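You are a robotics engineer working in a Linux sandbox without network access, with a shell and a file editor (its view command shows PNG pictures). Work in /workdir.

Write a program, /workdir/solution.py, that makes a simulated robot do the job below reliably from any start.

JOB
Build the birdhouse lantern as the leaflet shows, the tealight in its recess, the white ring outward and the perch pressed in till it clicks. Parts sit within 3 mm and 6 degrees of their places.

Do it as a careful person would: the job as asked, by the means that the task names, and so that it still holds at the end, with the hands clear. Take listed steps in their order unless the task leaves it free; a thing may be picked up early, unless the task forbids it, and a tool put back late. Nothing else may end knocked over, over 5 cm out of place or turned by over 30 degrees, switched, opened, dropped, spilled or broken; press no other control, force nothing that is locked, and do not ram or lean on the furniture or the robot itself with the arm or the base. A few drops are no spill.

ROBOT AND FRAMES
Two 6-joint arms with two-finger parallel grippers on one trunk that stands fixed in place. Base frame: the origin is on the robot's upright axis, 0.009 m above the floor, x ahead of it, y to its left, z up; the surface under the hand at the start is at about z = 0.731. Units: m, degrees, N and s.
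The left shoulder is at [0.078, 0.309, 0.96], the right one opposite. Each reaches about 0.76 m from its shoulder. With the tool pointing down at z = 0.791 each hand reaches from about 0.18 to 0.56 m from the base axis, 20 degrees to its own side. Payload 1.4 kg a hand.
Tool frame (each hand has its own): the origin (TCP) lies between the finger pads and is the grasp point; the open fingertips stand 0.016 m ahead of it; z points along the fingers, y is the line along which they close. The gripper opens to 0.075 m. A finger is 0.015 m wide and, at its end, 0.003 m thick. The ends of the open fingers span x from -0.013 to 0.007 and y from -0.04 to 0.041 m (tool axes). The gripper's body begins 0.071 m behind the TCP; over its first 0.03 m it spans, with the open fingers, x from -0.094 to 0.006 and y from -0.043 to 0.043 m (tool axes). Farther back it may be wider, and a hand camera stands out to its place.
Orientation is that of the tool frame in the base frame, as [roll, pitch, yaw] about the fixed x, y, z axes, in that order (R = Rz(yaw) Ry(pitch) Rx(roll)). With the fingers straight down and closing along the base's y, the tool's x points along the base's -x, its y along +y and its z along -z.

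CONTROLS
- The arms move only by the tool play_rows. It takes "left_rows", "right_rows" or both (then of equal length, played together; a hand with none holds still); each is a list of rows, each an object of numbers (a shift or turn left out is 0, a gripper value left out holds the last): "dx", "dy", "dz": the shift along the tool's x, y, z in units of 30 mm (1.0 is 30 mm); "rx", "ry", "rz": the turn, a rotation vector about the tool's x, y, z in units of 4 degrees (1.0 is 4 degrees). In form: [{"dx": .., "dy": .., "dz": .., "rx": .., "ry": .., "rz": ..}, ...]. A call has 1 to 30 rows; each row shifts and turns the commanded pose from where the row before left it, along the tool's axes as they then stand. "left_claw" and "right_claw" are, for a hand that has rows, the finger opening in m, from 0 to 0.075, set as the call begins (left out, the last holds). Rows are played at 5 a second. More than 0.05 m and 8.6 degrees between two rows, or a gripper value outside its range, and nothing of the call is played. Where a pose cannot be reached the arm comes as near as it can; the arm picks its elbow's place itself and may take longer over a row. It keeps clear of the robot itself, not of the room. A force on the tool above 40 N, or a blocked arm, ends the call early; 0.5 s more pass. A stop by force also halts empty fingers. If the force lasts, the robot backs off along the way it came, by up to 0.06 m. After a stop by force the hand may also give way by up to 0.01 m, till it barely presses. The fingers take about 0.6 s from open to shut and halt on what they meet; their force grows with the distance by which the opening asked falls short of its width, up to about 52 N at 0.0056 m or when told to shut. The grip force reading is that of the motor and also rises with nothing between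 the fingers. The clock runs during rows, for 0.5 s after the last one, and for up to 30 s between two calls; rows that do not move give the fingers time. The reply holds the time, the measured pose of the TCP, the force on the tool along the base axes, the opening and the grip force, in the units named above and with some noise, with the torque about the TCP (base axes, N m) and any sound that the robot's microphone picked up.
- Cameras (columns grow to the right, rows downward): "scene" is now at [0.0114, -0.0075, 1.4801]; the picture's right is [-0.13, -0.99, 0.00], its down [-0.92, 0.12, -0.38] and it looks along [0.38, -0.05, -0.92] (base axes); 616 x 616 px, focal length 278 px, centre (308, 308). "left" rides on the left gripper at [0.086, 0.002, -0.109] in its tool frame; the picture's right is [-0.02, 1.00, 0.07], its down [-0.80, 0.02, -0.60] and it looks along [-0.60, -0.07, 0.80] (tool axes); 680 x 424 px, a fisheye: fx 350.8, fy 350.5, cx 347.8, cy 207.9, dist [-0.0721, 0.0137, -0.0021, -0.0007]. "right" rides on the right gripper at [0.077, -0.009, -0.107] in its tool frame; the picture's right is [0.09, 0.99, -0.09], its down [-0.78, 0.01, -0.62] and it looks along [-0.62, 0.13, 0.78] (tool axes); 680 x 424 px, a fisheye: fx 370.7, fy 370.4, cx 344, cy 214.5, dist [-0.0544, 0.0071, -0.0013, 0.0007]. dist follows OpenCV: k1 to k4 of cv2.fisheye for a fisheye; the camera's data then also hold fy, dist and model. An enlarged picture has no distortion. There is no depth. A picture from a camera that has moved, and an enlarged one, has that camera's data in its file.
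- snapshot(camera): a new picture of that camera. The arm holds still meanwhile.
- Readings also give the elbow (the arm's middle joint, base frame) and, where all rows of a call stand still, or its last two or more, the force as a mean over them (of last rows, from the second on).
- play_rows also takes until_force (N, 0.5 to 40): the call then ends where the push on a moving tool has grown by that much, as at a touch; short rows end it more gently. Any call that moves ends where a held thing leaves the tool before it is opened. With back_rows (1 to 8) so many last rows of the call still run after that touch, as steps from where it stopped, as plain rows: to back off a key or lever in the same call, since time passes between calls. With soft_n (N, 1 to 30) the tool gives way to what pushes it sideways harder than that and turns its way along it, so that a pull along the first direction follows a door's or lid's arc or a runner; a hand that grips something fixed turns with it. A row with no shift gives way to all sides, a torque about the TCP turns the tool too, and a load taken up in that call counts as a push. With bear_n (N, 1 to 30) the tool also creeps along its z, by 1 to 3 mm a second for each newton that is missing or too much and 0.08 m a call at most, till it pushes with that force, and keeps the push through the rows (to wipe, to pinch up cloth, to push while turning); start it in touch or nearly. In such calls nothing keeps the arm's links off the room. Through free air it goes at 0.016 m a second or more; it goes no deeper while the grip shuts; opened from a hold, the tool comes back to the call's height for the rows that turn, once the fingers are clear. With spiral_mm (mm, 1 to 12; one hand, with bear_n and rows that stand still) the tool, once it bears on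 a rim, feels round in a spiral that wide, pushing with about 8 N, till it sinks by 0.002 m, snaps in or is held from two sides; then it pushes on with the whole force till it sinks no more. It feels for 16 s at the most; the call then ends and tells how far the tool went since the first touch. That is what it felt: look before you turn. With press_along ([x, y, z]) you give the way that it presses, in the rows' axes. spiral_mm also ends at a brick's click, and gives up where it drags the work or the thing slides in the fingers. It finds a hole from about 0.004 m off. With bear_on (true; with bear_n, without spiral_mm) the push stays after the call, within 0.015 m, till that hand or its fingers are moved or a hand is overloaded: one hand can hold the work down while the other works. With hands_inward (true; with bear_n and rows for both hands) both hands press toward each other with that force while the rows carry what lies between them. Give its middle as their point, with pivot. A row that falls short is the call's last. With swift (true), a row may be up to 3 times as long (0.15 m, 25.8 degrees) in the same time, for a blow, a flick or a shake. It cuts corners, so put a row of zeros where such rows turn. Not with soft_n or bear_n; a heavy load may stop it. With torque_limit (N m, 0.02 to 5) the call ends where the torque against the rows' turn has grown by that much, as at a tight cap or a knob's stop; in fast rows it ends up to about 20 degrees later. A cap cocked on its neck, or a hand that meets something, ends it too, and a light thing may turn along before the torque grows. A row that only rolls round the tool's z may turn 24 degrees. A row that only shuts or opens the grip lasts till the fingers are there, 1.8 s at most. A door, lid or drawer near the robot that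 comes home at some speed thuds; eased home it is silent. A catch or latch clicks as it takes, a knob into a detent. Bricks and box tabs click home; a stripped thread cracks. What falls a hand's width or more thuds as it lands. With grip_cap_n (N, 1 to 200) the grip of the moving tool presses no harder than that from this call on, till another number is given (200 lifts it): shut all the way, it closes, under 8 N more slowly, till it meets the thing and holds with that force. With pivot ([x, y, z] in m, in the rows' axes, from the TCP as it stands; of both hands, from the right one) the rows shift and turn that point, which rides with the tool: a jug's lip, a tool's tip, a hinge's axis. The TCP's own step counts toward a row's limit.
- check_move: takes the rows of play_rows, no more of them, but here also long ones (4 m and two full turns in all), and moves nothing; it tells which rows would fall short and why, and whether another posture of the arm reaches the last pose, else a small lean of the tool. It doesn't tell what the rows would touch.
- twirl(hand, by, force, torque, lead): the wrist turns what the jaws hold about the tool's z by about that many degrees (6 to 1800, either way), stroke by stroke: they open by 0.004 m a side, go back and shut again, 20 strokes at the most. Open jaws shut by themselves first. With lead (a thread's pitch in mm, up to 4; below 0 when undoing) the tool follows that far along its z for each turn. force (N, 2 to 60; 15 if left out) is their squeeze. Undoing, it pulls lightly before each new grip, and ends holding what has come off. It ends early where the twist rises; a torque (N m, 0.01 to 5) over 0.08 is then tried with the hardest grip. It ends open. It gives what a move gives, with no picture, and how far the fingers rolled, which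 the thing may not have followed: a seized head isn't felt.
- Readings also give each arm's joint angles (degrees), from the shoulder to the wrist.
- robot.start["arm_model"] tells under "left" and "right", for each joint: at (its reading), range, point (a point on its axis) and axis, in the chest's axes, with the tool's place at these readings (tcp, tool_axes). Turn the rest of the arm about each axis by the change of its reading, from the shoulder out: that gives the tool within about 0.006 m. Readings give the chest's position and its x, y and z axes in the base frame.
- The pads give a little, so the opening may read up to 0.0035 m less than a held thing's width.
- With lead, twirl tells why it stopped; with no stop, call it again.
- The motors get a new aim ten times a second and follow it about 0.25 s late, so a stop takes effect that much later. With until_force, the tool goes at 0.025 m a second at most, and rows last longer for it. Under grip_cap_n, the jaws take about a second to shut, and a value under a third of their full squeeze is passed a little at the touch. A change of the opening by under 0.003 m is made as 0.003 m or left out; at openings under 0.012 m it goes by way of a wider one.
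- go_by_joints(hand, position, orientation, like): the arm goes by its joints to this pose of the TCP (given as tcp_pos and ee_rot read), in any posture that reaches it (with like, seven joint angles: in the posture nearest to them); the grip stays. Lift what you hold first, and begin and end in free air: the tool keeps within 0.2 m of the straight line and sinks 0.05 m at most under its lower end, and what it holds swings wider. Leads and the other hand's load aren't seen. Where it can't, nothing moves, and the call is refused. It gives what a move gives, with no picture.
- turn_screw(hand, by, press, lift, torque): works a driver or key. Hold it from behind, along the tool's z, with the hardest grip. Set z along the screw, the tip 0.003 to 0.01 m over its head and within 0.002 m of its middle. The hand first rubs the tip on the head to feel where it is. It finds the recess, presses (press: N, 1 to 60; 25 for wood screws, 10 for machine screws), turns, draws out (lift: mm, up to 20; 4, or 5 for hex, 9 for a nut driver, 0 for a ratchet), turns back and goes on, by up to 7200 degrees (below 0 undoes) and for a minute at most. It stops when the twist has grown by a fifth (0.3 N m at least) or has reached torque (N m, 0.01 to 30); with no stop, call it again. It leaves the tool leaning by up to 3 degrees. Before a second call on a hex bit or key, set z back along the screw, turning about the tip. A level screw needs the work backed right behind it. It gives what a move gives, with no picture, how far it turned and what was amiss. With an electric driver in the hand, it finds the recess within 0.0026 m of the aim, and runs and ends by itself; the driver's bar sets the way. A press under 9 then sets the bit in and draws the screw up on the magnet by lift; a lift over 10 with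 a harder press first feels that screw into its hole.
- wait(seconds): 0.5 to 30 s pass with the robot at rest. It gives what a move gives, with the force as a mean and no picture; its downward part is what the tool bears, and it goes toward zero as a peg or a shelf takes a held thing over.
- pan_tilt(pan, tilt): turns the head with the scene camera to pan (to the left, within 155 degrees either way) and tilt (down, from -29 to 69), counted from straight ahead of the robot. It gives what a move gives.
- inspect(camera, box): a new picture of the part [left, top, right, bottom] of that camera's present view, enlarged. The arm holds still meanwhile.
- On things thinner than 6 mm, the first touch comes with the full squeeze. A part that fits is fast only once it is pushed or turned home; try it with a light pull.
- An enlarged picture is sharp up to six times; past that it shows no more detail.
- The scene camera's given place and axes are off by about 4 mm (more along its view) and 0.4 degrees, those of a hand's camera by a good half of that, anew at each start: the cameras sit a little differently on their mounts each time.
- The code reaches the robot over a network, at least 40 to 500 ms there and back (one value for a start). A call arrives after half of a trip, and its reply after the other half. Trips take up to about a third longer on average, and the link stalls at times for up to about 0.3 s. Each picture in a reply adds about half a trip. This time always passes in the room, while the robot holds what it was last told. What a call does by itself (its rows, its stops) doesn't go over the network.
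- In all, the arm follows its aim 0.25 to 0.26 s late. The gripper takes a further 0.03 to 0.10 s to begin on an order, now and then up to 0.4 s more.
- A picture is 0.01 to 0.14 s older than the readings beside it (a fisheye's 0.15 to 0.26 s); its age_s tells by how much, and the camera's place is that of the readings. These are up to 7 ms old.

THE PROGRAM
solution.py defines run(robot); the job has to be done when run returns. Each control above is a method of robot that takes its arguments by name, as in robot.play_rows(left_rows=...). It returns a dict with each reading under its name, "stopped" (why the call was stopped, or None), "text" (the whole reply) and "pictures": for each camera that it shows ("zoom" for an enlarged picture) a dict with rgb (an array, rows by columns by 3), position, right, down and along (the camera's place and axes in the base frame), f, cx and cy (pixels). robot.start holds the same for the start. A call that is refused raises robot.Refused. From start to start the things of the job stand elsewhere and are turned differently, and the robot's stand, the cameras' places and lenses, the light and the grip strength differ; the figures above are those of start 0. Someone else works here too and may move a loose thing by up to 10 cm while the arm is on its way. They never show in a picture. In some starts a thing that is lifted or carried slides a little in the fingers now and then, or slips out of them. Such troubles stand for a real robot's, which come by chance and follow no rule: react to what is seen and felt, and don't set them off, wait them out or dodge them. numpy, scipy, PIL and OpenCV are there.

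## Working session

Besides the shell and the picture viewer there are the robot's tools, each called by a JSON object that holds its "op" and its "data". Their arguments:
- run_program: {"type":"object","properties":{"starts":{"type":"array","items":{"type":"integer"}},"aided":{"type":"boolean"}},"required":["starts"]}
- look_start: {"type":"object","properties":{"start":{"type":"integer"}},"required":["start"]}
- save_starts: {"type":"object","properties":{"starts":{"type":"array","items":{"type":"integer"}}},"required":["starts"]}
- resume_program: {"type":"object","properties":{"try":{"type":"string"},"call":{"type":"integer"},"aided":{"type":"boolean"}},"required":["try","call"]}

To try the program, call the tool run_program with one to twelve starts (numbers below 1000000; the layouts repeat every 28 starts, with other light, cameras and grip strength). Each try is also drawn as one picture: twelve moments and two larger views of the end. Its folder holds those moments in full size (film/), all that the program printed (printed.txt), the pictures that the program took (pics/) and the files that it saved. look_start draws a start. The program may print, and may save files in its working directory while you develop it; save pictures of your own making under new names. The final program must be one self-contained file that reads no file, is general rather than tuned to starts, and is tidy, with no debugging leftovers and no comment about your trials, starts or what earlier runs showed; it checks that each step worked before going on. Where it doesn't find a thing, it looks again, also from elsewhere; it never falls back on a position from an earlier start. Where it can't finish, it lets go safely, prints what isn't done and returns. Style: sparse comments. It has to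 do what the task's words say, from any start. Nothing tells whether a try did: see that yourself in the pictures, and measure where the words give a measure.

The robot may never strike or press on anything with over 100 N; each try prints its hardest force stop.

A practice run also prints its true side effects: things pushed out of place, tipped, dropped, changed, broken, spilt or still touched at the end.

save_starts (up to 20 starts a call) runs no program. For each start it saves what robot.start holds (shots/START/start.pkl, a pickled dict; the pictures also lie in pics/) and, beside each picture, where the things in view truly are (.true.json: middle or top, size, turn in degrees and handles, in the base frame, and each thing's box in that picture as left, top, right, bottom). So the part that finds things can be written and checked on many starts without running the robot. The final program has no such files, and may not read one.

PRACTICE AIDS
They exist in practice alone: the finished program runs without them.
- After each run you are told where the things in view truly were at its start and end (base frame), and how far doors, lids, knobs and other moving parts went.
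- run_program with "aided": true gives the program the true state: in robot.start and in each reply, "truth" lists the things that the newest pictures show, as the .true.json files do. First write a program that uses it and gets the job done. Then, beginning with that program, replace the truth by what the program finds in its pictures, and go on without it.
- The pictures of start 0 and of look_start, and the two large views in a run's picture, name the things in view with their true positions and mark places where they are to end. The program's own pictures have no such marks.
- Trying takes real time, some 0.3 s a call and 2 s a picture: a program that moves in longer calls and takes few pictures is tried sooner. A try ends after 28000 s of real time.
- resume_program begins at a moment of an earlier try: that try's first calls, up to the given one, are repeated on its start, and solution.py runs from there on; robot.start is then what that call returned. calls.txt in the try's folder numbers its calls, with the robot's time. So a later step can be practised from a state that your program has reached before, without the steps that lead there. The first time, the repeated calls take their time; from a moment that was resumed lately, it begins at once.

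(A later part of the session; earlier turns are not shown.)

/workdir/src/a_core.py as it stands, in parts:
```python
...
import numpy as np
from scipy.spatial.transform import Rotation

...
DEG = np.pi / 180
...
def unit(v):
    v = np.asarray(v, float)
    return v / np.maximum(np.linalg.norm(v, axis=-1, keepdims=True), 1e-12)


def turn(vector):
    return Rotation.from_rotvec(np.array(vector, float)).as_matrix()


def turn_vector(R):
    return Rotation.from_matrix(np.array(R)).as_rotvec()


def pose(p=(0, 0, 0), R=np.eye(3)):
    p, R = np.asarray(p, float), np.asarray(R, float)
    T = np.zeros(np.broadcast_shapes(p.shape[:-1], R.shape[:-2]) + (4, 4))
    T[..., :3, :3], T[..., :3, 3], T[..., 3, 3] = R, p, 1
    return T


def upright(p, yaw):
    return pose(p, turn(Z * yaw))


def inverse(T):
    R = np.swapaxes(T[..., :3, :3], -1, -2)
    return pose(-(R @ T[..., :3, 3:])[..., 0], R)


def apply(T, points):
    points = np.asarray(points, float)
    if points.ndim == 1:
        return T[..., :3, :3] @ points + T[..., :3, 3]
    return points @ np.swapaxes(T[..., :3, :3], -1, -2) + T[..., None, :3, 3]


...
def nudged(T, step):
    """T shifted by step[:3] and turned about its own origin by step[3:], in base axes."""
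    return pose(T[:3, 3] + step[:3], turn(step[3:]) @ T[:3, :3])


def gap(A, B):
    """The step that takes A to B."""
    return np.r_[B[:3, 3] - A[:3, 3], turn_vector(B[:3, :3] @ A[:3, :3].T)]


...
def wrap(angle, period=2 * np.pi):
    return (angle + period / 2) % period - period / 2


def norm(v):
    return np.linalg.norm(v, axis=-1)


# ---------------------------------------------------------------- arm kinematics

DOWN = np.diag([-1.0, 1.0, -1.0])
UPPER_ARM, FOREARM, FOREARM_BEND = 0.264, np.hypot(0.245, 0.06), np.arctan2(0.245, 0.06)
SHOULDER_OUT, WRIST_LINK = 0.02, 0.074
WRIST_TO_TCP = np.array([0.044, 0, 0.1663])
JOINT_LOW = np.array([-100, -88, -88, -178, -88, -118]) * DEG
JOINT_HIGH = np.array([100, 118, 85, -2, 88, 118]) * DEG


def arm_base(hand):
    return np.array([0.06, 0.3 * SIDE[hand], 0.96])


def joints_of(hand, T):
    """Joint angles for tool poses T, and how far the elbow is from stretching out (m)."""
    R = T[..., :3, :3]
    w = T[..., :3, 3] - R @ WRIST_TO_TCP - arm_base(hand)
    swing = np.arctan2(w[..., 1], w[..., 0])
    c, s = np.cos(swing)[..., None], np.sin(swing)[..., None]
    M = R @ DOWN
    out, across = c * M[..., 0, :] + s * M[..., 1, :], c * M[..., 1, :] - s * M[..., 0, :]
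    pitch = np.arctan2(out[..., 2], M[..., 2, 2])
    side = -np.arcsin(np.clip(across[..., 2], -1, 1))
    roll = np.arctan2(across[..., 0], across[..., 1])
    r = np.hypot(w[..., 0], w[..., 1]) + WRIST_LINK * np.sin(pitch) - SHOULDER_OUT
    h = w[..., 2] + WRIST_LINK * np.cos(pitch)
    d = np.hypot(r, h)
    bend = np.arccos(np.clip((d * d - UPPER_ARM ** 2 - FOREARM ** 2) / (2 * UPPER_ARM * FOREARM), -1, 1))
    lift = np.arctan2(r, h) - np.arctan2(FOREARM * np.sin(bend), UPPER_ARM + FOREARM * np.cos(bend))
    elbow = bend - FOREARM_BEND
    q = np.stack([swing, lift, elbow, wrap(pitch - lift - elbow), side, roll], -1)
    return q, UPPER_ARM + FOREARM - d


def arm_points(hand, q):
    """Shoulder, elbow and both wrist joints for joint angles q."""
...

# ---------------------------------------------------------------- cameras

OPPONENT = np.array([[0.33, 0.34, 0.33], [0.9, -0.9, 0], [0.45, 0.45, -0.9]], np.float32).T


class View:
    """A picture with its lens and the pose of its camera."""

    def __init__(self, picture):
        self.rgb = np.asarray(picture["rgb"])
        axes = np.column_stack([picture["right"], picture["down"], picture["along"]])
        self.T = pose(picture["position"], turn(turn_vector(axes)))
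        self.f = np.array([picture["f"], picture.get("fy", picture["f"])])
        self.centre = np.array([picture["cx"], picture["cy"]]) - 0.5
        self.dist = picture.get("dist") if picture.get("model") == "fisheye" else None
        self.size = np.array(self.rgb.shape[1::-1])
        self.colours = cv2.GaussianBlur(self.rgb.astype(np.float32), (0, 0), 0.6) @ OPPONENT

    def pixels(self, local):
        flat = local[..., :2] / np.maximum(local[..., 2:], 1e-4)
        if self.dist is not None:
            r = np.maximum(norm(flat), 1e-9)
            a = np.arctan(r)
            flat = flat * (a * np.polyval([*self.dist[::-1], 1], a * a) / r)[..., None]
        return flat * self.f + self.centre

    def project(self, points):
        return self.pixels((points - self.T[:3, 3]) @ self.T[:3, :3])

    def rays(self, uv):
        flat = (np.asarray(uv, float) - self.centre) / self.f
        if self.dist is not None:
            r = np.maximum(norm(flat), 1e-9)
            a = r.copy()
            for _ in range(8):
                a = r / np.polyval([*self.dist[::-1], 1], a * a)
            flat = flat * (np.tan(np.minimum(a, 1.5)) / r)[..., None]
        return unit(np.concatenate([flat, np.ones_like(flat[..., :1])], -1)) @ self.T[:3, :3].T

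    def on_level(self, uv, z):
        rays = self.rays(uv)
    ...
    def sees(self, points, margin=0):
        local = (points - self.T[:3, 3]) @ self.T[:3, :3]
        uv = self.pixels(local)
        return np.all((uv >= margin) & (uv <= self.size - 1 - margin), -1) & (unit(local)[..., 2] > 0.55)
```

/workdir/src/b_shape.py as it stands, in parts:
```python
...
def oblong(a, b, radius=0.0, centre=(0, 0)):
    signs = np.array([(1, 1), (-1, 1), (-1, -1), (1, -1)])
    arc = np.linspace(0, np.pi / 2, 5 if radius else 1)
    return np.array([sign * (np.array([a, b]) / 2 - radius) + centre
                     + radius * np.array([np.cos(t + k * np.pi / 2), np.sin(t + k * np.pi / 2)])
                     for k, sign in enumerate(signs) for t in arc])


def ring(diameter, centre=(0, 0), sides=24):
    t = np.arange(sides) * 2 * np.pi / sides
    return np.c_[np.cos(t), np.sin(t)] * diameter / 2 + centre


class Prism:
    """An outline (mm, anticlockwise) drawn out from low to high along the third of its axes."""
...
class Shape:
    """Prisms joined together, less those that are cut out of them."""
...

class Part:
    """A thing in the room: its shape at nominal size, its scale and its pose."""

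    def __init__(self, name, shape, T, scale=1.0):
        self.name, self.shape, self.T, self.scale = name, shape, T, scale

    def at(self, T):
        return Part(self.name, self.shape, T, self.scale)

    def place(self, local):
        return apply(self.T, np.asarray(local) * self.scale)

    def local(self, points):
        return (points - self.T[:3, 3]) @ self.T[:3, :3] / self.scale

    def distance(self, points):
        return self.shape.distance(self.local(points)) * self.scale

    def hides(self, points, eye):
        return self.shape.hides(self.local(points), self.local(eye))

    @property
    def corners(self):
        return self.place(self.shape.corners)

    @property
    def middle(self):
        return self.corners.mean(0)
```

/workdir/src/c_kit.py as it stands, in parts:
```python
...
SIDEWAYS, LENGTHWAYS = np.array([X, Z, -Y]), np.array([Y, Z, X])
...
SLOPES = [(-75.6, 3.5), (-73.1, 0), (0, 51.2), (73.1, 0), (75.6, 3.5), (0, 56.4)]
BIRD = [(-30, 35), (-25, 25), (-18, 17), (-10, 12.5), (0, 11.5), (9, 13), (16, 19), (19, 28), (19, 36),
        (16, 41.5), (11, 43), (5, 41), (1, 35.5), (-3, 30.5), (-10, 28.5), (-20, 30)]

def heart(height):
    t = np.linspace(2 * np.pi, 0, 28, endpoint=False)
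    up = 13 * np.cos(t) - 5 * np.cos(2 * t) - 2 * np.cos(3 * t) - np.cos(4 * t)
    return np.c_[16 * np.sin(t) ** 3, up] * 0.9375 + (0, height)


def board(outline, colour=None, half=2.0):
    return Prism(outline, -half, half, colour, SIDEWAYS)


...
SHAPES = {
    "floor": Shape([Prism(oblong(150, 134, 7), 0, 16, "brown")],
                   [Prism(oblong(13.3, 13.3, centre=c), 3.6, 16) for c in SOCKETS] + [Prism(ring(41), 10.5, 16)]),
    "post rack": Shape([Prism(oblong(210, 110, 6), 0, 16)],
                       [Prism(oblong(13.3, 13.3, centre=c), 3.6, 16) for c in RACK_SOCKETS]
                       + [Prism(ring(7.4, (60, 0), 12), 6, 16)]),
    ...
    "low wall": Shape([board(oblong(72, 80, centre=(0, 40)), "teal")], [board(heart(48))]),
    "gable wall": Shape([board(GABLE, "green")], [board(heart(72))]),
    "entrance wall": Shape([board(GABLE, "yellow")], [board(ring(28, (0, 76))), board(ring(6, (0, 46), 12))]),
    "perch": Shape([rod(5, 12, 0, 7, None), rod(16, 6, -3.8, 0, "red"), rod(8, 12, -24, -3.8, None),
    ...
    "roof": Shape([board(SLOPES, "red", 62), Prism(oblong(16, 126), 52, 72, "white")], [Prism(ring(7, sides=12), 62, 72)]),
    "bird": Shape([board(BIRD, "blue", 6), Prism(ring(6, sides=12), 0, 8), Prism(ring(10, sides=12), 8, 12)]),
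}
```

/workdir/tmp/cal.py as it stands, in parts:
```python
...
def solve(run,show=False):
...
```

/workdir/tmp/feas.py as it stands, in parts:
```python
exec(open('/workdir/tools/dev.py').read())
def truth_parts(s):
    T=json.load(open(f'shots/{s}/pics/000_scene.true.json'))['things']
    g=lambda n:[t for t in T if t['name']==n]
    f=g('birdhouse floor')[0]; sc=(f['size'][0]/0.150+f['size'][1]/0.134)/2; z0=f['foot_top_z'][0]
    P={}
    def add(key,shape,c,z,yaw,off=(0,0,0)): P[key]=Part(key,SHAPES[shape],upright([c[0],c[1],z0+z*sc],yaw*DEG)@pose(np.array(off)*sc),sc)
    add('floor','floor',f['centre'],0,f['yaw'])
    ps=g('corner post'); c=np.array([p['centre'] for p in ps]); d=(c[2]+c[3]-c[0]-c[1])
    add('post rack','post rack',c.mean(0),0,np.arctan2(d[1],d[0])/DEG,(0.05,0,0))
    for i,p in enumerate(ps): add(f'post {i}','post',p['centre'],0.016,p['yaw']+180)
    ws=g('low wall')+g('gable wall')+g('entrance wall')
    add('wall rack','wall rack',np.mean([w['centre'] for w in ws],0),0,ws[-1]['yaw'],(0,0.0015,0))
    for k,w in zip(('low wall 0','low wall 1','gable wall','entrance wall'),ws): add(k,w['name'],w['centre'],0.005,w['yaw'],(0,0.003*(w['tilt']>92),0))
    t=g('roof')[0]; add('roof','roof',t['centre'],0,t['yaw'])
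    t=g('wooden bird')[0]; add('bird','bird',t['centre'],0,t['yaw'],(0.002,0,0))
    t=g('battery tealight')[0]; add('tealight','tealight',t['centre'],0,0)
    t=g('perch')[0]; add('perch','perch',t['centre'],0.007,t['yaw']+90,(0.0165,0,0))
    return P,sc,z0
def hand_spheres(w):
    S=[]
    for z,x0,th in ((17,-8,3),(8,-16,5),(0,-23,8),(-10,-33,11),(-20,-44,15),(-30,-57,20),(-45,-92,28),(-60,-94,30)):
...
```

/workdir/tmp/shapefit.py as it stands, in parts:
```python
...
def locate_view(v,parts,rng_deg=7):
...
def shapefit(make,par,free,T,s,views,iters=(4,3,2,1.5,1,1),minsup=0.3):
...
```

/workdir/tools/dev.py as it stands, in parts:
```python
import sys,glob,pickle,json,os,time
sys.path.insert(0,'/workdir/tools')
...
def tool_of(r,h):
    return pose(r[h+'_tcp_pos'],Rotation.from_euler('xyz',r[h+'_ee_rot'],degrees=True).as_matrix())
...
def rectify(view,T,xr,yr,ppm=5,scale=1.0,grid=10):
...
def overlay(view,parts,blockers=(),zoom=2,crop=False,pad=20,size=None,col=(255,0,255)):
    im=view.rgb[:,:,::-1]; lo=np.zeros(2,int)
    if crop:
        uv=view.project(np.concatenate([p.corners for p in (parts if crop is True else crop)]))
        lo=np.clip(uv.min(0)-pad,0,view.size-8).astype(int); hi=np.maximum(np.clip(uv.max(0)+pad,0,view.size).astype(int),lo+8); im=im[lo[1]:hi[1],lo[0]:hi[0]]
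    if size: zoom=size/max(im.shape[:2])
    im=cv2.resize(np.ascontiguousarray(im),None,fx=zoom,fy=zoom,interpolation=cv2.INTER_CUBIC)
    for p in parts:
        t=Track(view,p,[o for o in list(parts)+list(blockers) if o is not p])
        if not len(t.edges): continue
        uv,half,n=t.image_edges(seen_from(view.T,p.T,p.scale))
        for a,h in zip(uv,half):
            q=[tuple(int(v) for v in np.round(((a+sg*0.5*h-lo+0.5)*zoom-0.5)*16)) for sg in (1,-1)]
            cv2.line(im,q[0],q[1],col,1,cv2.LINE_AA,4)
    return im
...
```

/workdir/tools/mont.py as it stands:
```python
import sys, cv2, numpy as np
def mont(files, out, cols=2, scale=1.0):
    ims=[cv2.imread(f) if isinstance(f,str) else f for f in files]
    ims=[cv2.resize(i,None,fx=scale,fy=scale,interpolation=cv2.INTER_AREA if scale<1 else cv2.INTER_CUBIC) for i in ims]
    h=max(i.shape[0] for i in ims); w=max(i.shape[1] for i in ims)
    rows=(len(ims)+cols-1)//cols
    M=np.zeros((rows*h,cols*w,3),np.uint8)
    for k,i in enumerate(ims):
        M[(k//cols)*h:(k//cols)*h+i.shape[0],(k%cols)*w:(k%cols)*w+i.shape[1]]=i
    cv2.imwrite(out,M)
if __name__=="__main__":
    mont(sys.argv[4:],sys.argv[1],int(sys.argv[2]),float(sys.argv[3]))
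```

View /workdir/tmp/a.png

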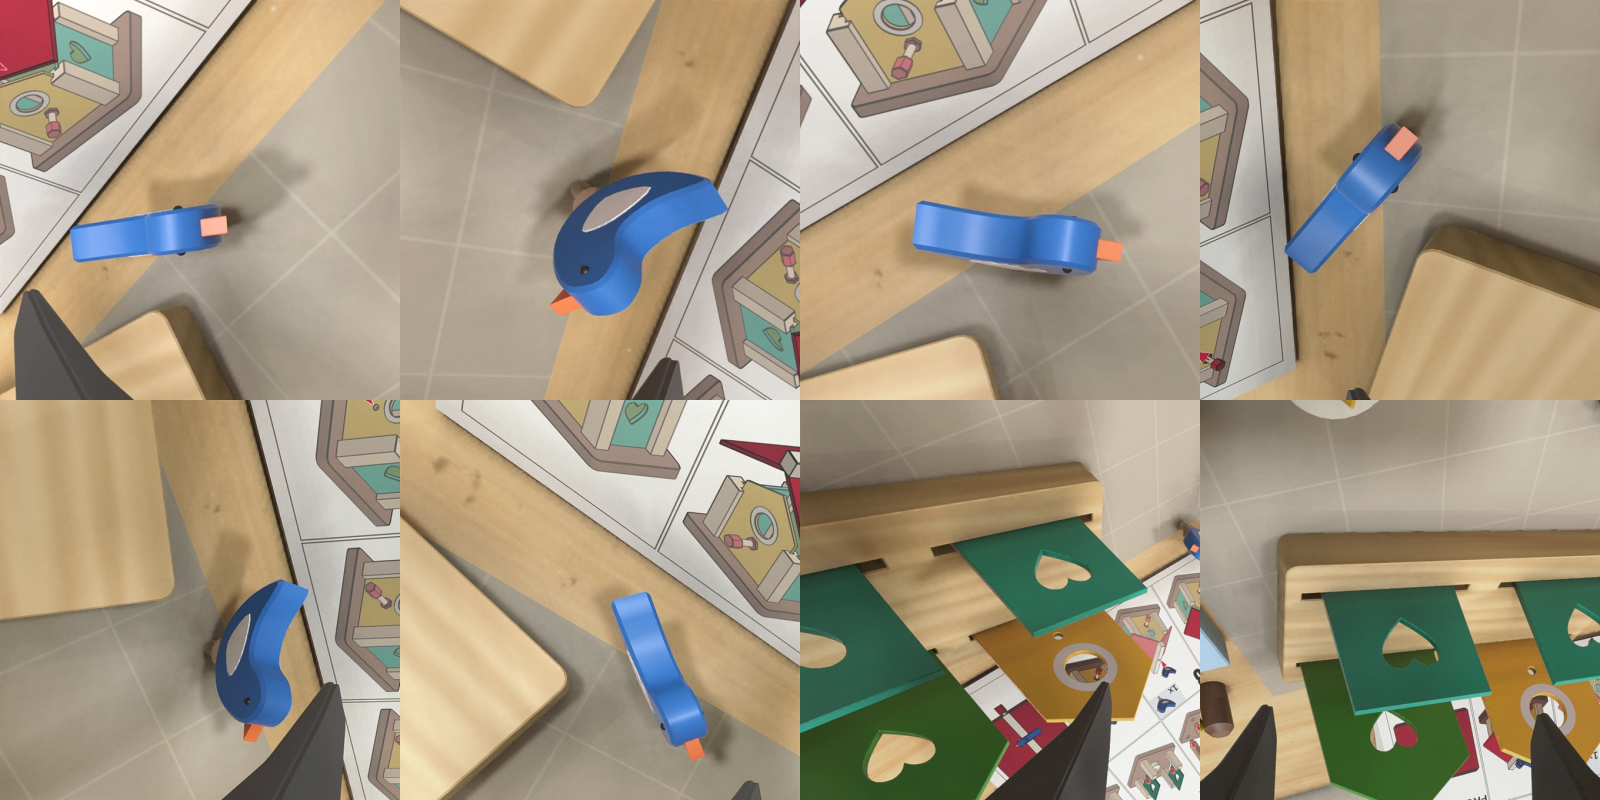

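```bash
cd /workdir && cat > tmp/sf2.py <<'E'
exec(open('/workdir/tmp/feas.py').read().split("if __name__")[0])
exec(open('/workdir/tmp/shapefit.py').read().split("if __name__")[0])
import inspect,copy
d=pickle.load(open('runs/010_start0/data.pkl','rb')); e=pickle.load(open('runs/008_start0/data.pkl','rb'))
P,s,z0=truth_parts(0)
if not os.path.exists('tmp/loc010.pkl'):
    out=[]
    for c in d['close']:
        v=View(c[3]); ps=[p for p in P.values() if v.sees(p.middle,-20)]
        out.append((locate_view(v,ps),v.T))
    pickle.dump(out,open('tmp/loc010.pkl','wb'))
loc=pickle.load(open('tmp/loc010.pkl','rb')); print(np.round([l[0] for l in loc],2))
def vw(i,k): v=View(d['close'][i][k]); v.T=loc[i][1].copy(); return v
def wrack(L=220,W=110,H=19,sx=56,sy=32,sl=93,sw=5.5): return Shape([Prism(oblong(L,W,6),0,H)],[Prism(oblong(sl,sw,centre=(a*sx,b*sy)),5,H) for a in(1,-1) for b in(1,-1)])
def prack(L=210,W=110,H=16,hx=60,hd=7.4): return Shape([Prism(oblong(L,W,6),0,H)],[Prism(ring(hd,(hx,0),12),6,H)])
def low(hz=48,k=1,t=2,h=80): return Shape([board(oblong(72,h,centre=(0,h/2)),None,t)],[board(heart(0)*k+(0,hz),None,t)])
def gab(hz=72,k=1): return Shape([board(GABLE)],[board(heart(0)*k+(0,hz))])
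def ent(rz=76,rd=28,pz=46,pd=6): return Shape([board(GABLE)],[board(ring(rd,(0,rz))),board(ring(pd,(0,pz),12))])
ims=[]
for name,make,free,vs in (('wall rack',wrack,'W H sx sy sl sw',[vw(i,3) for i in range(19,30)]),('post rack',prack,'W H hx hd',[vw(i,3) for i in (13,30,31,32,33,34,41,42)]),
    ('low wall 1',low,'hz k t h',[vw(i,4) for i in range(24,30)]),('gable wall',gab,'hz k',[vw(i,4) for i in range(24,30)]+[vw(i,3) for i in range(19,24)]),('entrance wall',ent,'rz rd pz pd',[vw(i,4) for i in range(19,25)])):
    par={k:float(p.default) for k,p in inspect.signature(make).parameters.items()}
    part,sups=shapefit(make,par,free.split(),P[name].T,s,vs,(8,6,4,3,2,1.5,1,1))
    for k in np.argsort(sups)[::-1][:1+(name!='entrance wall')]: ims.append(overlay(vs[k],[part],crop=True,size=400))
for i,sg in ((12,-1),(41,-1)):
    v=vw(i,4); sg=np.sign(P['bird'].local(v.T[:3,3])[1])
    ims.append(rectify(v,P['bird'].T@pose([0,sg*0.006*s,0],turn(X*90*DEG)),(-35,30),(-5,60),6,s,5))
ims.append(overlay(v,[P['bird']],crop=True,size=400))
mont(ims,'tmp/a.png',4)
E
python3 tmp/sf2.py
```

```text
[0.67 0.58 0.39 0.54 0.6  0.4  0.55 0.52 0.42 0.6  0.64 0.7  0.57 0.55 0.08 0.67 0.6  0.79 0.78 0.58 0.55 0.64 0.67 0.58 0.74 0.66 0.61 0.64 0.52 0.59 0.78 0.52 0.78 0.56 0.58 0.77 0.64 0.68 0.46
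 0.56 0.46 0.41 0.46]
{'W': (102.59, 0.23), 'H': (18.16, 0.2), 'sx': (56.6, 1.63), 'sy': (31.56, 0.07), 'sl': (90.14, 2.41), 'sw': (-0.0, 0.06)} [0.47 0.54 0.73 0.79 0.54 0.82 0.79 0.7  0.66 0.54 0.65]
{'W': (109.83, 0.29), 'H': (14.36, 0.22), 'hx': (57.96, 0.24), 'hd': (7.19, 0.29)} [0.56 0.85 0.87 0.72 0.78 0.79 1.   0.91]
{'hz': (43.66, 0.29), 'k': (1.04, 0.0), 't': (2.01, 0.02), 'h': (75.59, 0.4)} [0.5  0.84 0.74 0.9  0.64 0.98]
{'hz': (68.21, 0.08), 'k': (1.05, 0.0)} [0.47 0.3  0.69 0.45 0.75 0.56 0.72 0.76 0.52 0.59 1.  ]
{'rz': (71.81, 0.12), 'rd': (28.76, 0.13), 'pz': (46.57, 0.19), 'pd': (9.72, 0.29)} [0.5  0.68 0.25 0.44 0.59 0.22]
```

View /workdir/tmp/a.png

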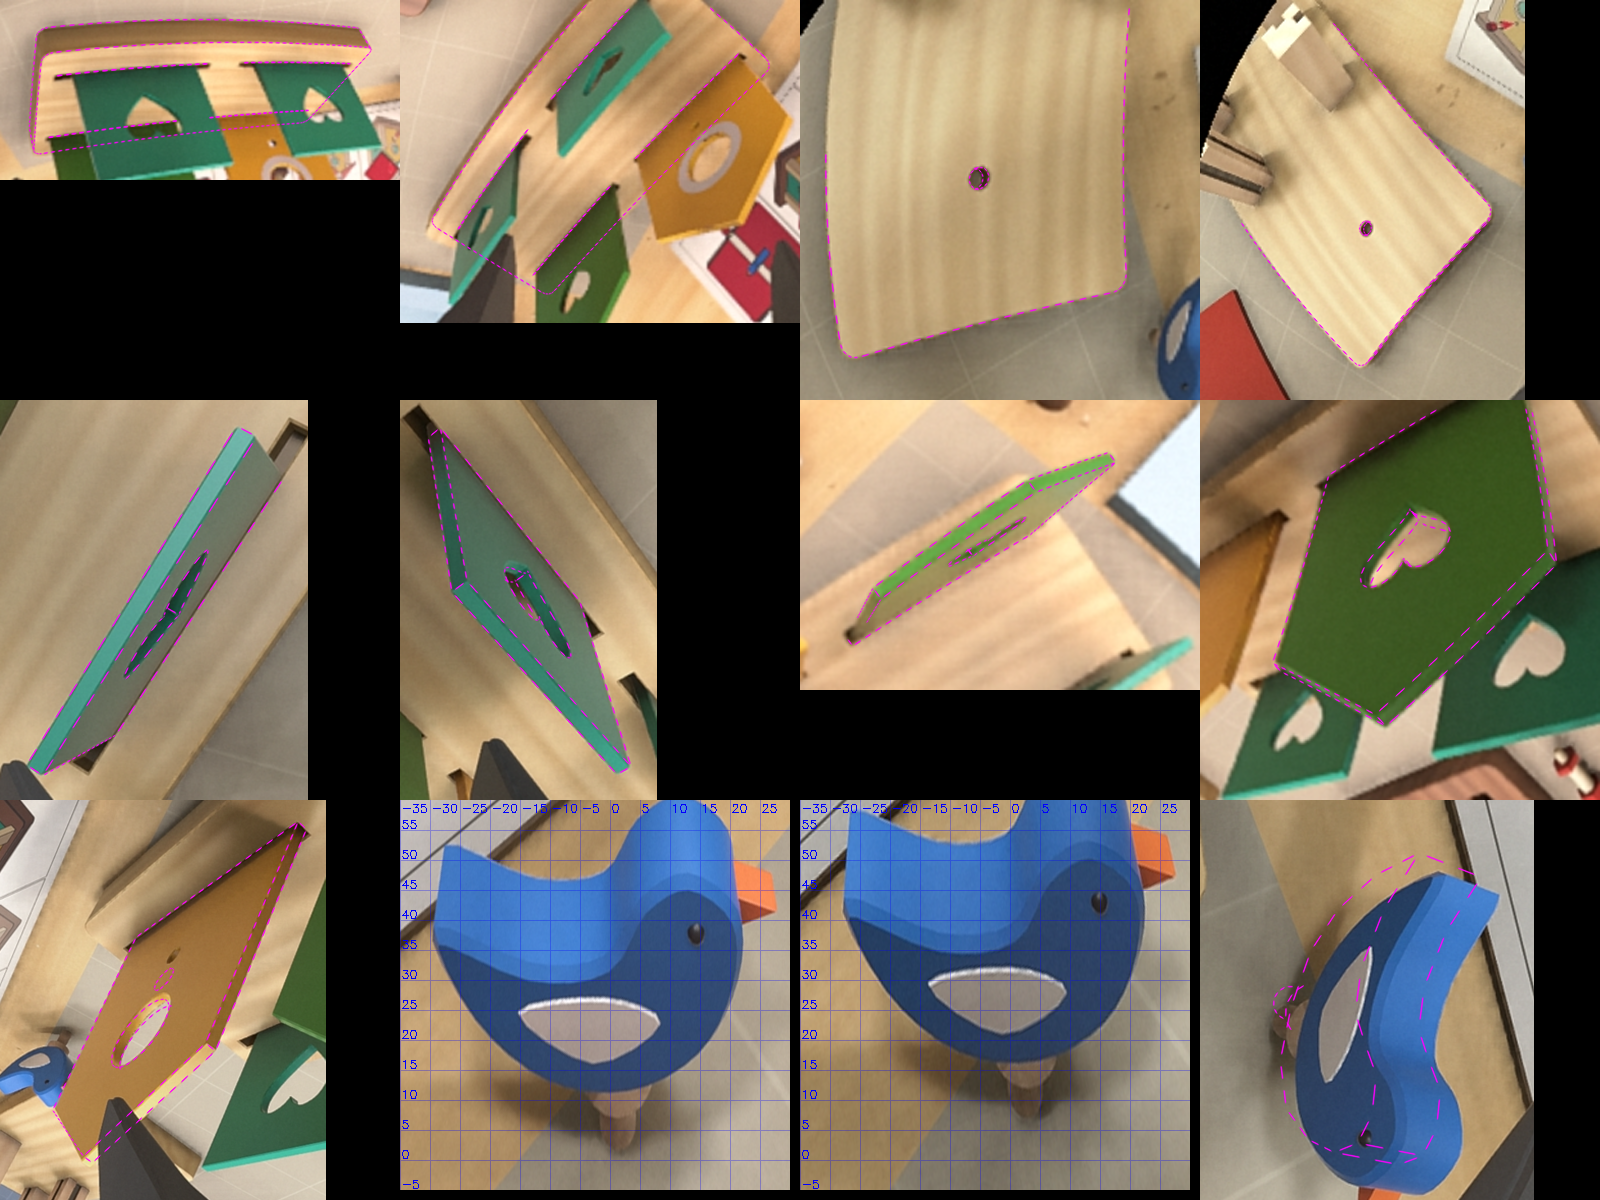

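```bash
cd /workdir && mkdir -p old && cp -r src old/src0 && cp tools/dev.py old/ && python3 - <<'E'
s=open('src/a_core.py').read()
i=s.index('# ---------------------------------------------------------------- cameras')
s=s[:i]+'''# ---------------------------------------------------------------- cameras

OPPONENT = np.array([[0.33, 0.34, 0.33], [0.9, -0.9, 0], [0.45, 0.45, -0.9]], np.float32).T


class View(Body):
    """A picture with its lens and the pose of its camera."""

    def __init__(self, rgb, T, f, centre, dist=None):
        super().__init__(T)
        self.rgb, self.f, self.centre, self.dist = rgb, np.ones(2) * f, np.asarray(centre, float), dist
        self.size = np.array(rgb.shape[1::-1])
        self.colours = cv2.GaussianBlur(rgb.astype(np.float32), (0, 0), 0.6) @ OPPONENT

    @classmethod
    def of(cls, picture):
        axes = np.column_stack([picture["right"], picture["down"], picture["along"]])
        return cls(np.ascontiguousarray(picture["rgb"], np.uint8), pose(picture["position"], turn(turn_vector(axes))),
                   (picture["f"], picture.get("fy", picture["f"])), (picture["cx"] - 0.5, picture["cy"] - 0.5),
                   picture["dist"] if picture.get("model") == "fisheye" else None)

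    def shrunk(self, factor):
        factor = min(factor, 1.0)
        rgb = cv2.resize(self.rgb, None, fx=factor, fy=factor, interpolation=cv2.INTER_AREA)
        return View(rgb, self.T, self.f * factor, (self.centre + 0.5) * factor - 0.5, self.dist)

    def project(self, points):
        local = apply(inverse(self.T), points)
        flat = local[..., :2] / np.maximum(local[..., 2:], 1e-4)
        if self.dist is not None:
            r = np.maximum(norm(flat), 1e-9)
            a = np.arctan(r)
            flat = flat * (a * np.polyval([*self.dist[::-1], 1], a * a) / r)[..., None]
        return flat * self.f + self.centre

    def rays(self, uv):
        flat = (np.asarray(uv, float) - self.centre) / self.f
        if self.dist is not None:
            a = r = np.maximum(norm(flat), 1e-9)
            for _ in range(8):
                a = r / np.polyval([*self.dist[::-1], 1], a * a)
            flat = flat * (np.tan(np.minimum(a, 1.5)) / r)[..., None]
        return unit(np.concatenate([flat, np.ones_like(flat[..., :1])], -1)) @ self.T[:3, :3].T

    def on_level(self, uv, z):
        rays = self.rays(uv)
        return self.origin + rays * ((z - self.origin[2]) / rays[..., 2])[..., None]

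    def sees(self, points, margin=0):
        uv = self.project(points)
        ahead = unit(points - self.origin) @ self.T[:3, 2] > 0.55
        return np.all((uv >= margin) & (uv <= self.size - 1 - margin), -1) & ahead

    def density(self, point):
        """Pixels to the metre at that point."""
        return self.f[0] / norm(point - self.origin)
'''
s=s.replace('''def norm(v):
    return np.linalg.norm(v, axis=-1)
''','''def norm(v):
    return np.sqrt(np.einsum("...i,...i", v, v))


def grid(*axes):
    return np.stack(np.meshgrid(*axes, indexing="ij"), -1).reshape(-1, len(axes))


class Body:
    """Something with a pose. It may ride on another body."""

    def __init__(self, seat, parent=None):
        self.seat, self.parent = seat, parent

    @property
    def T(self):
        return self.parent.T @ self.seat if self.parent else self.seat

    @property
    def origin(self):
        return self.T[:3, 3]

    @property
    def chain(self):
        return [self] + (self.parent.chain if self.parent else [])

    def put(self, T):
        self.seat = inverse(self.parent.T) @ T if self.parent else T

    def ride(self, parent):
        T, self.parent = self.T, parent
        self.put(T)

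    def doubt(self, sigmas, frame=None):
        """The covariance of a step of this body, from spreads (mm, degrees) along a frame's axes."""
        frame = self.T if frame is None else frame
        M = np.kron(np.eye(2), frame[:3, :3])
        M[:3, 3:] = np.cross(frame[:3, :3].T, self.origin - frame[:3, 3]).T
        M = M * np.maximum(sigmas, 0.003) * np.repeat([0.001, DEG], 3)
        return M @ M.T
''')
s=s.replace("return v / np.maximum(np.linalg.norm(v, axis=-1, keepdims=True), 1e-12)","return v / np.maximum(norm(v), 1e-12)[..., None]")
open('src/a_core.py','w').write(s)
s=open('src/b_shape.py').read()
i=s.index('class Part:')
s=s[:i]+'''class Part(Body):
    """A thing in the room. Its shape has the nominal size, which scale turns into the real one."""

    def __init__(self, kind, seat, scale=1.0, parent=None):
        super().__init__(seat, parent)
        self.kind, self.shape, self.scale = kind, SHAPES[kind], scale

    def at(self, T):
        return Part(self.kind, T, self.scale)

    def place(self, local):
        return apply(self.T, np.asarray(local) * self.scale)

    def local(self, points):
        T = self.T
        return (points - T[:3, 3]) @ (T[:3, :3] / self.scale)

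    def distance(self, points, within=0.09):
        """Distances to the surface, as far as they are within that range."""
        local = self.local(points)
        near = np.all((local > self.shape.low - within) & (local < self.shape.high + within), -1)
        found = np.full(near.shape, within)
        if near.any():
            found[near] = np.minimum(self.shape.distance(local[near]) * self.scale, within)
        return found

    def hides(self, points, eye):
        return self.shape.hides(self.local(points), self.local(eye))

    @property
    def corners(self):
        return self.place(self.shape.corners)

    @property
    def middle(self):
        return self.corners.mean(0)
'''
open('src/b_shape.py','w').write(s)
E
cat > src/d_fit.py <<'E'


# ---------------------------------------------------------------- fitting shapes to pictures

# hue, its range (degrees), and the least and most saturation
COLOURS = {"red": (0, 18, 0.5, 1), "orange": (18, 16, 0.3, 1), "yellow": (47, 14, 0.62, 1), "green": (103, 28, 0.35, 1),
           "teal": (168, 22, 0.35, 1), "blue": (215, 22, 0.38, 1), "brown": (16, 14, 0.3, 0.65),
           "white": (0, 180, 0, 0.2)}


def paint_map(rgb, colour):
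    hue, reach, pale, full = COLOURS[colour]
    h, s, v = np.moveaxis(cv2.cvtColor(rgb.astype(np.float32) / 255, cv2.COLOR_RGB2HSV), -1, 0)
    dark = 0.5 if colour == "white" else 0.15
    misses = [(abs(wrap(h - hue, 360)) - reach) / 10, (pale - s) / 0.12, (s - full) / 0.12, (dark - v) / 0.1]
    return np.clip(1 - np.max(misses, 0), 0, 1)


def sample(image, uv):
    flat = uv.reshape(len(uv), -1, 2).astype(np.float32)
    values = cv2.remap(image, flat, None, cv2.INTER_LINEAR, borderMode=cv2.BORDER_REPLICATE)
    return values.reshape(uv.shape[:-1] + image.shape[2:])


class Track:
    """The edges of one part that one picture should show."""

    def __init__(self, view, part, blockers=(), most=None):
        self.view, self.part = view, part
        edges = part.shape.edges
        sight = unit(part.local(view.origin) - edges[:, 0])
        along, a, b = np.einsum("ni,nki->kn", sight, unit(edges[:, 1:]))
        sharp = (edges[:, 2] * edges[:, 3]).sum(1) < 0.8
        k = np.flatnonzero(np.where(sharp, np.maximum(a, b) > 0.05, a * b < 0) & (abs(along) < 0.98))
        if most:
            k = k[np.unique(np.arange(most) * 0.618 % 1 * len(k) // 1).astype(int)]
        else:
            k = k[view.sees(part.place(edges[k, 0]), 4)]
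        for other in blockers:
            k = k[~other.hides(part.place(edges[k, 0]), view.origin)]
        self.edges, self.outline, self.colours = edges[k], (a * b < 0)[k], part.shape.colours[k]
        self.density = view.density(part.middle)
        self.support, self.extent = 0.0, (2 * norm(edges[k, 1]) * np.sqrt(1 - along[k] ** 2)).sum()

    def image_edges(self):
        """Pixels of the edge pieces, their half lengths, and normals that point off the part."""
        middle, half, a, b = self.edges.transpose(1, 0, 2)
        uv, end, outside = self.view.project(self.part.place([middle, middle + half, middle + 1e-4 * (a + b)]))
        normal = unit(end - uv)[:, ::-1] * (1, -1)
        return uv, end - uv, normal * np.where((normal * (outside - uv)).sum(1) < 0, -1, 1)[:, None]

    def search(self, spread):
        """Looks across each edge piece for changes of colour, about spread (m) to either side."""
        self.spread = max(spread * self.density, 0.8)
        self.uv, half, self.normal = self.image_edges()
        step = max(0.5, self.spread / 6)
        count = int(3 * self.spread / step) + 4
        steps = np.arange(-count, count + 1) * step
        probes = (self.uv[:, None, None] + steps[:, None, None] * self.normal[:, None, None]
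                  + np.linspace(-0.7, 0.7, 5)[:, None] * half[:, None, None])
        profile = sample(self.view.colours, probes).mean(2)
        slope = norm(profile[:, 2:] - profile[:, :-2])
        before, here, after = slope[:, :-2], slope[:, 1:-1], slope[:, 2:]
        peak = (here >= before) & (here > after)
        self.offsets = steps[2:-2] + step / 2 * (after - before) / np.maximum(2 * here - before - after, 1e-6) * peak
        self.strength = peak * here ** 2 / (here ** 2 + 2.5 ** 2) * np.sqrt(np.minimum(here, 30) / 30)
        self.length = np.minimum(norm(half) / self.density / 0.0025, 1)

    def misses(self):
        """How far each piece is from its likeliest edge, and the weight of that."""
        moved = self.view.project(self.part.place(self.edges[:, 0])) - self.uv
        misses = self.offsets - (moved * self.normal).sum(1)[:, None]
        odds = self.strength * np.exp(-0.5 * (misses / self.spread) ** 2)
        self.hits = np.minimum(odds.max(1) / 0.3, 1)
        self.support = np.average(self.hits, weights=self.length)
        share = odds.max(1) / (odds.sum(1) + 0.08)
        weights = share * self.length / (self.spread ** 2 + (4e-4 * self.density) ** 2)
        return misses[np.arange(len(misses)), odds.argmax(1)], weights

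    def rates(self, body):
        """How the pieces move across their edges for a step of the body."""
        sign = (body in self.part.chain) - (body in self.view.chain)
        if not sign:
            return np.zeros((len(self.edges), 6))
        points = self.part.place(self.edges[:, 0])
        moved = self.view.project(points + 1e-5 * np.eye(3)[:, None]) - self.view.project(points)
        pull = sign * (moved * self.normal).sum(-1).T / 1e-5
        return np.hstack([pull, np.cross(points - body.origin, pull)])

    def paint(self):
        """The share of the outline that has the part's own colour just inside it."""
        uv, _, normal = self.image_edges()
        inside = uv - normal * max(1.5, 0.0012 * self.density)
        shares = [paint_map(sample(self.view.rgb, inside[None, k]), colour)[0]
                  for colour in COLOURS if (k := self.outline & (self.colours == colour)).any()]
        return np.concatenate(shares).mean() if shares else 1.0


def fit(tracks, doubts, spreads, homes=None):
    """Moves the bodies in doubts till the tracks lie on their pictures' edges; gives their new covariances.

    homes holds the seats that the doubts are centred on, where these aren't the present ones.
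    """
    bodies = list(doubts)
    homes = [Body((homes or {}).get(b, b.seat), b.parent) for b in bodies]
    H = prior = np.linalg.inv(block_diag(*doubts.values()))
    tracks = [t for t in tracks if len(t.edges)]
    for spread in spreads if tracks else ():
        for track in tracks:
            track.search(spread / 1000)
        J = np.vstack([np.hstack([t.rates(b) for b in bodies]) for t in tracks])
        for _ in range(4):
            miss, weights = np.hstack([t.misses() for t in tracks])
            away = np.concatenate([gap(home.T, b.T) for home, b in zip(homes, bodies)])
            H = prior + J.T @ (J * weights[:, None])
            for body, step in zip(bodies, np.linalg.solve(H, J.T @ (weights * miss) - prior @ away).reshape(-1, 6)):
                body.put(nudged(body.T, step))
    covariance = np.linalg.inv(H)
    return {b: covariance[6 * k:6 * k + 6, 6 * k:6 * k + 6] for k, b in enumerate(bodies)}


def harmonics(double):
    return np.stack([double.real, double.imag, (double ** 2).real, (double ** 2).imag])


class Chart:
    """A picture's edge directions and paints, prepared for sliding outlines over them."""

    def __init__(self, view):
        self.view = view
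        gx, gy = (cv2.Sobel(view.colours, cv2.CV_32F, *d, scale=1 / 8) for d in ((1, 0), (0, 1)))
        double = ((gx + 1j * gy) ** 2).sum(-1)
        power = abs(double)
        weight = power / (power + 3.0 ** 2) * (np.minimum(power, 400) / 400) ** 0.15
        layers = [*(harmonics(double / (power + 1e-6)) * weight), *(paint_map(view.rgb, c) for c in COLOURS)]
        self.layers = np.array([cv2.GaussianBlur(layer, (0, 0), 1.2) for layer in layers], np.float32)
        self.windows = {}

    def slide(self, tracks, reach):
        """How well the tracks agree with the picture at each shift of up to reach pixels."""
        if reach not in self.windows:
            padded = np.pad(self.layers, ((0, 0), (2 * reach,) * 2, (2 * reach,) * 2))
            self.windows = {reach: sliding_window_view(padded, (2 * reach + 1,) * 2, (1, 2))}
        terms = []
        for track in tracks:
            uv, _, normal = track.image_edges()
            for layer, weights in enumerate(harmonics((normal @ (1, 1j)) ** 2)):
                terms.append(np.c_[np.full(len(uv), layer), uv, weights / 2])
            for layer, colour in enumerate(COLOURS, 4):
                k = track.outline & (track.colours == colour)
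                for side, weight in ((-1.5, 0.6), (2.5, -0.3)) if k.any() else ():
                    terms.append(np.c_[np.full(k.sum(), layer), uv[k] + side * normal[k], np.full(k.sum(), weight)])
        terms = np.concatenate(terms)
        terms = terms[np.all((terms[:, 1:3] > -reach) & (terms[:, 1:3] < self.view.size - 1 + reach), 1)]
        layer, u, v = np.round(terms[:, :3] + (0, reach, reach)).astype(int).T
        total = np.tensordot(terms[:, 3].astype(np.float32), self.windows[reach][layer, v, u], 1)
        return total / max(sum(len(t.edges) for t in tracks), 1)


def peaks(scores, count, apart):
    """The highest peaks of a map, each as its value and its pixel."""
    v, u = np.nonzero(scores >= cv2.dilate(scores, np.ones((2 * apart + 1,) * 2, np.uint8)))
    return [(scores[v[k], u[k]], np.array([u[k], v[k]])) for k in np.argsort(-scores[v, u])[:count]]
E
python3 - <<'E'
s=open('/workdir/src/a_core.py').read()
s=s.replace("from scipy.spatial.transform","from numpy.lib.stride_tricks import sliding_window_view\nfrom scipy.linalg import block_diag\nfrom scipy.spatial.transform")
open('/workdir/src/a_core.py','w').write(s)
s=open('/workdir/src/c_kit.py').read()
s=s.replace("* 0.9375","* 0.975").replace("ring(6, (0, 46), 12)","ring(6, (0, 36), 12)").replace("heart(72)","heart(74)")
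s=s.replace('''BIRD = [(-30, 35), (-25, 25), (-18, 17), (-10, 12.5), (0, 11.5), (9, 13), (16, 19), (19, 28), (19, 36),
        (16, 41.5), (11, 43), (5, 41), (1, 35.5), (-3, 30.5), (-10, 28.5), (-20, 30)]''','''BIRD = [(-27, 38), (-23, 28), (-16, 19.5), (-9, 15.5), (-1, 14), (7, 15.5), (14, 20.5), (18, 27), (20, 35), (19.5, 42),
        (16, 47), (11, 48.3), (6, 46), (3, 40), (-1, 35), (-8, 33), (-17, 34)]
FINGER_FACE = [(7, -60), (7, 14), (4, 17), (-5, 17), (-8, 15.5), (-30, -7), (-55, -29), (-75, -40), (-94, -46), (-94, -60)]
FINGER_BACK = [(0, -60), (30, -60), (28, -45), (15, -20), (8, 0), (3, 17), (0, 17)]
LEAFLET = [(0, 0), (200, 0), (200, 2), (102, 281)]''')
s=s.replace('''    "bird": Shape([board(BIRD, "blue", 6), Prism(ring(6, sides=12), 0, 8), Prism(ring(10, sides=12), 8, 12)]),
''','''    "bird": Shape([board(BIRD, "blue", 6), board([(19, 37), (24, 40), (19, 43)], "orange"),
                   Prism(ring(6, sides=12), 0, 10), Prism(ring(10, sides=12), 10, 15)]),
    "leaflet": Shape([Prism(LEAFLET, -222, 222, None, LENGTHWAYS)]),
    "finger": Shape([Prism(FINGER_FACE, -3, 0, None, SIDEWAYS), Prism(FINGER_BACK, -5, 7, None, LENGTHWAYS)]),
    "thumb": Shape([Prism(FINGER_FACE, 0, 3, None, SIDEWAYS), Prism(FINGER_BACK, -7, 5, None, [-Y, Z, -X])]),
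''')
open('/workdir/src/c_kit.py','w').write(s)
s=open('/workdir/tools/dev.py').read()
s=s.replace("[o for o in list(parts)+list(blockers) if o is not p]","list(parts)+list(blockers)").replace("t.image_edges(seen_from(view.T,p.T,p.scale))","t.image_edges()")
s=s.replace("import sys,glob","import os\nos.environ['OPENBLAS_NUM_THREADS']='1'\nimport sys,glob")
s+='''
def truth_parts(s):
    T=json.load(open(f'/workdir/shots/{s%28}/pics/000_scene.true.json'))['things']
    g=lambda n:[t for t in T if t['name']==n]
    f=g('birdhouse floor')[0]; sc=(f['size'][0]/0.150+f['size'][1]/0.134)/2; z0=f['foot_top_z'][0]
    P={}
    def add(key,shape,c,z,yaw,off=(0,0,0)): P[key]=Part(shape,upright([c[0],c[1],z0+z*sc],yaw*DEG)@pose(np.array(off)*sc),sc)
    add('floor','floor',f['centre'],0,f['yaw'])
    ps=g('corner post'); c=np.array([p['centre'] for p in ps]); d=(c[2]+c[3]-c[0]-c[1])
    add('post rack','post rack',c.mean(0),0,np.arctan2(d[1],d[0])/DEG,(0.05,0,0))
    for i,p in enumerate(ps): add(f'post {i}','post',p['centre'],0.016,p['yaw']+180)
    ws=g('low wall')+g('gable wall')+g('entrance wall')
    add('wall rack','wall rack',np.mean([w['centre'] for w in ws],0),0,ws[-1]['yaw'],(0,0.0015,0))
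    for k,w in zip(('low wall 0','low wall 1','gable wall','entrance wall'),ws): add(k,w['name'],w['centre'],0.005,w['yaw'],(0,0.003*(w['tilt']>92),0))
    t=g('roof')[0]; add('roof','roof',t['centre'],0,t['yaw'])
    t=g('wooden bird')[0]; add('bird','bird',t['centre'],0,t['yaw'],(0.002,0,0))
    t=g('battery tealight')[0]; add('tealight','tealight',t['centre'],0,0)
    t=g('perch')[0]; add('perch','perch',t['centre'],0.007,t['yaw']+90,(0.0165,0,0))
    return P,sc,z0
'''
open('/workdir/tools/dev.py','w').write(s)
E
cat > tmp/t.py <<'E'
exec(open('/workdir/tools/dev.py').read())
ims=[]
for s in (1,6,18):
    d=pickle.load(open(f'runs/017_start{s}/data.pkl','rb'))
    for h,r,p in d['fingers']:
        v=View.of(p); M=tool_of(r,h); w=r[h+'_grip_width']
        F=[Part('finger',M@pose(Y*w/2)),Part('thumb',M@pose(-Y*w/2))]
        v.rgb=((v.rgb/255.)**0.55*255).astype('u1')
        ims.append(overlay(v,F,zoom=0.9))
mont(ims[::2]+ims[1::2],'tmp/a.png',3)
E
python3 tmp/t.py
```

```text
(no output)
```

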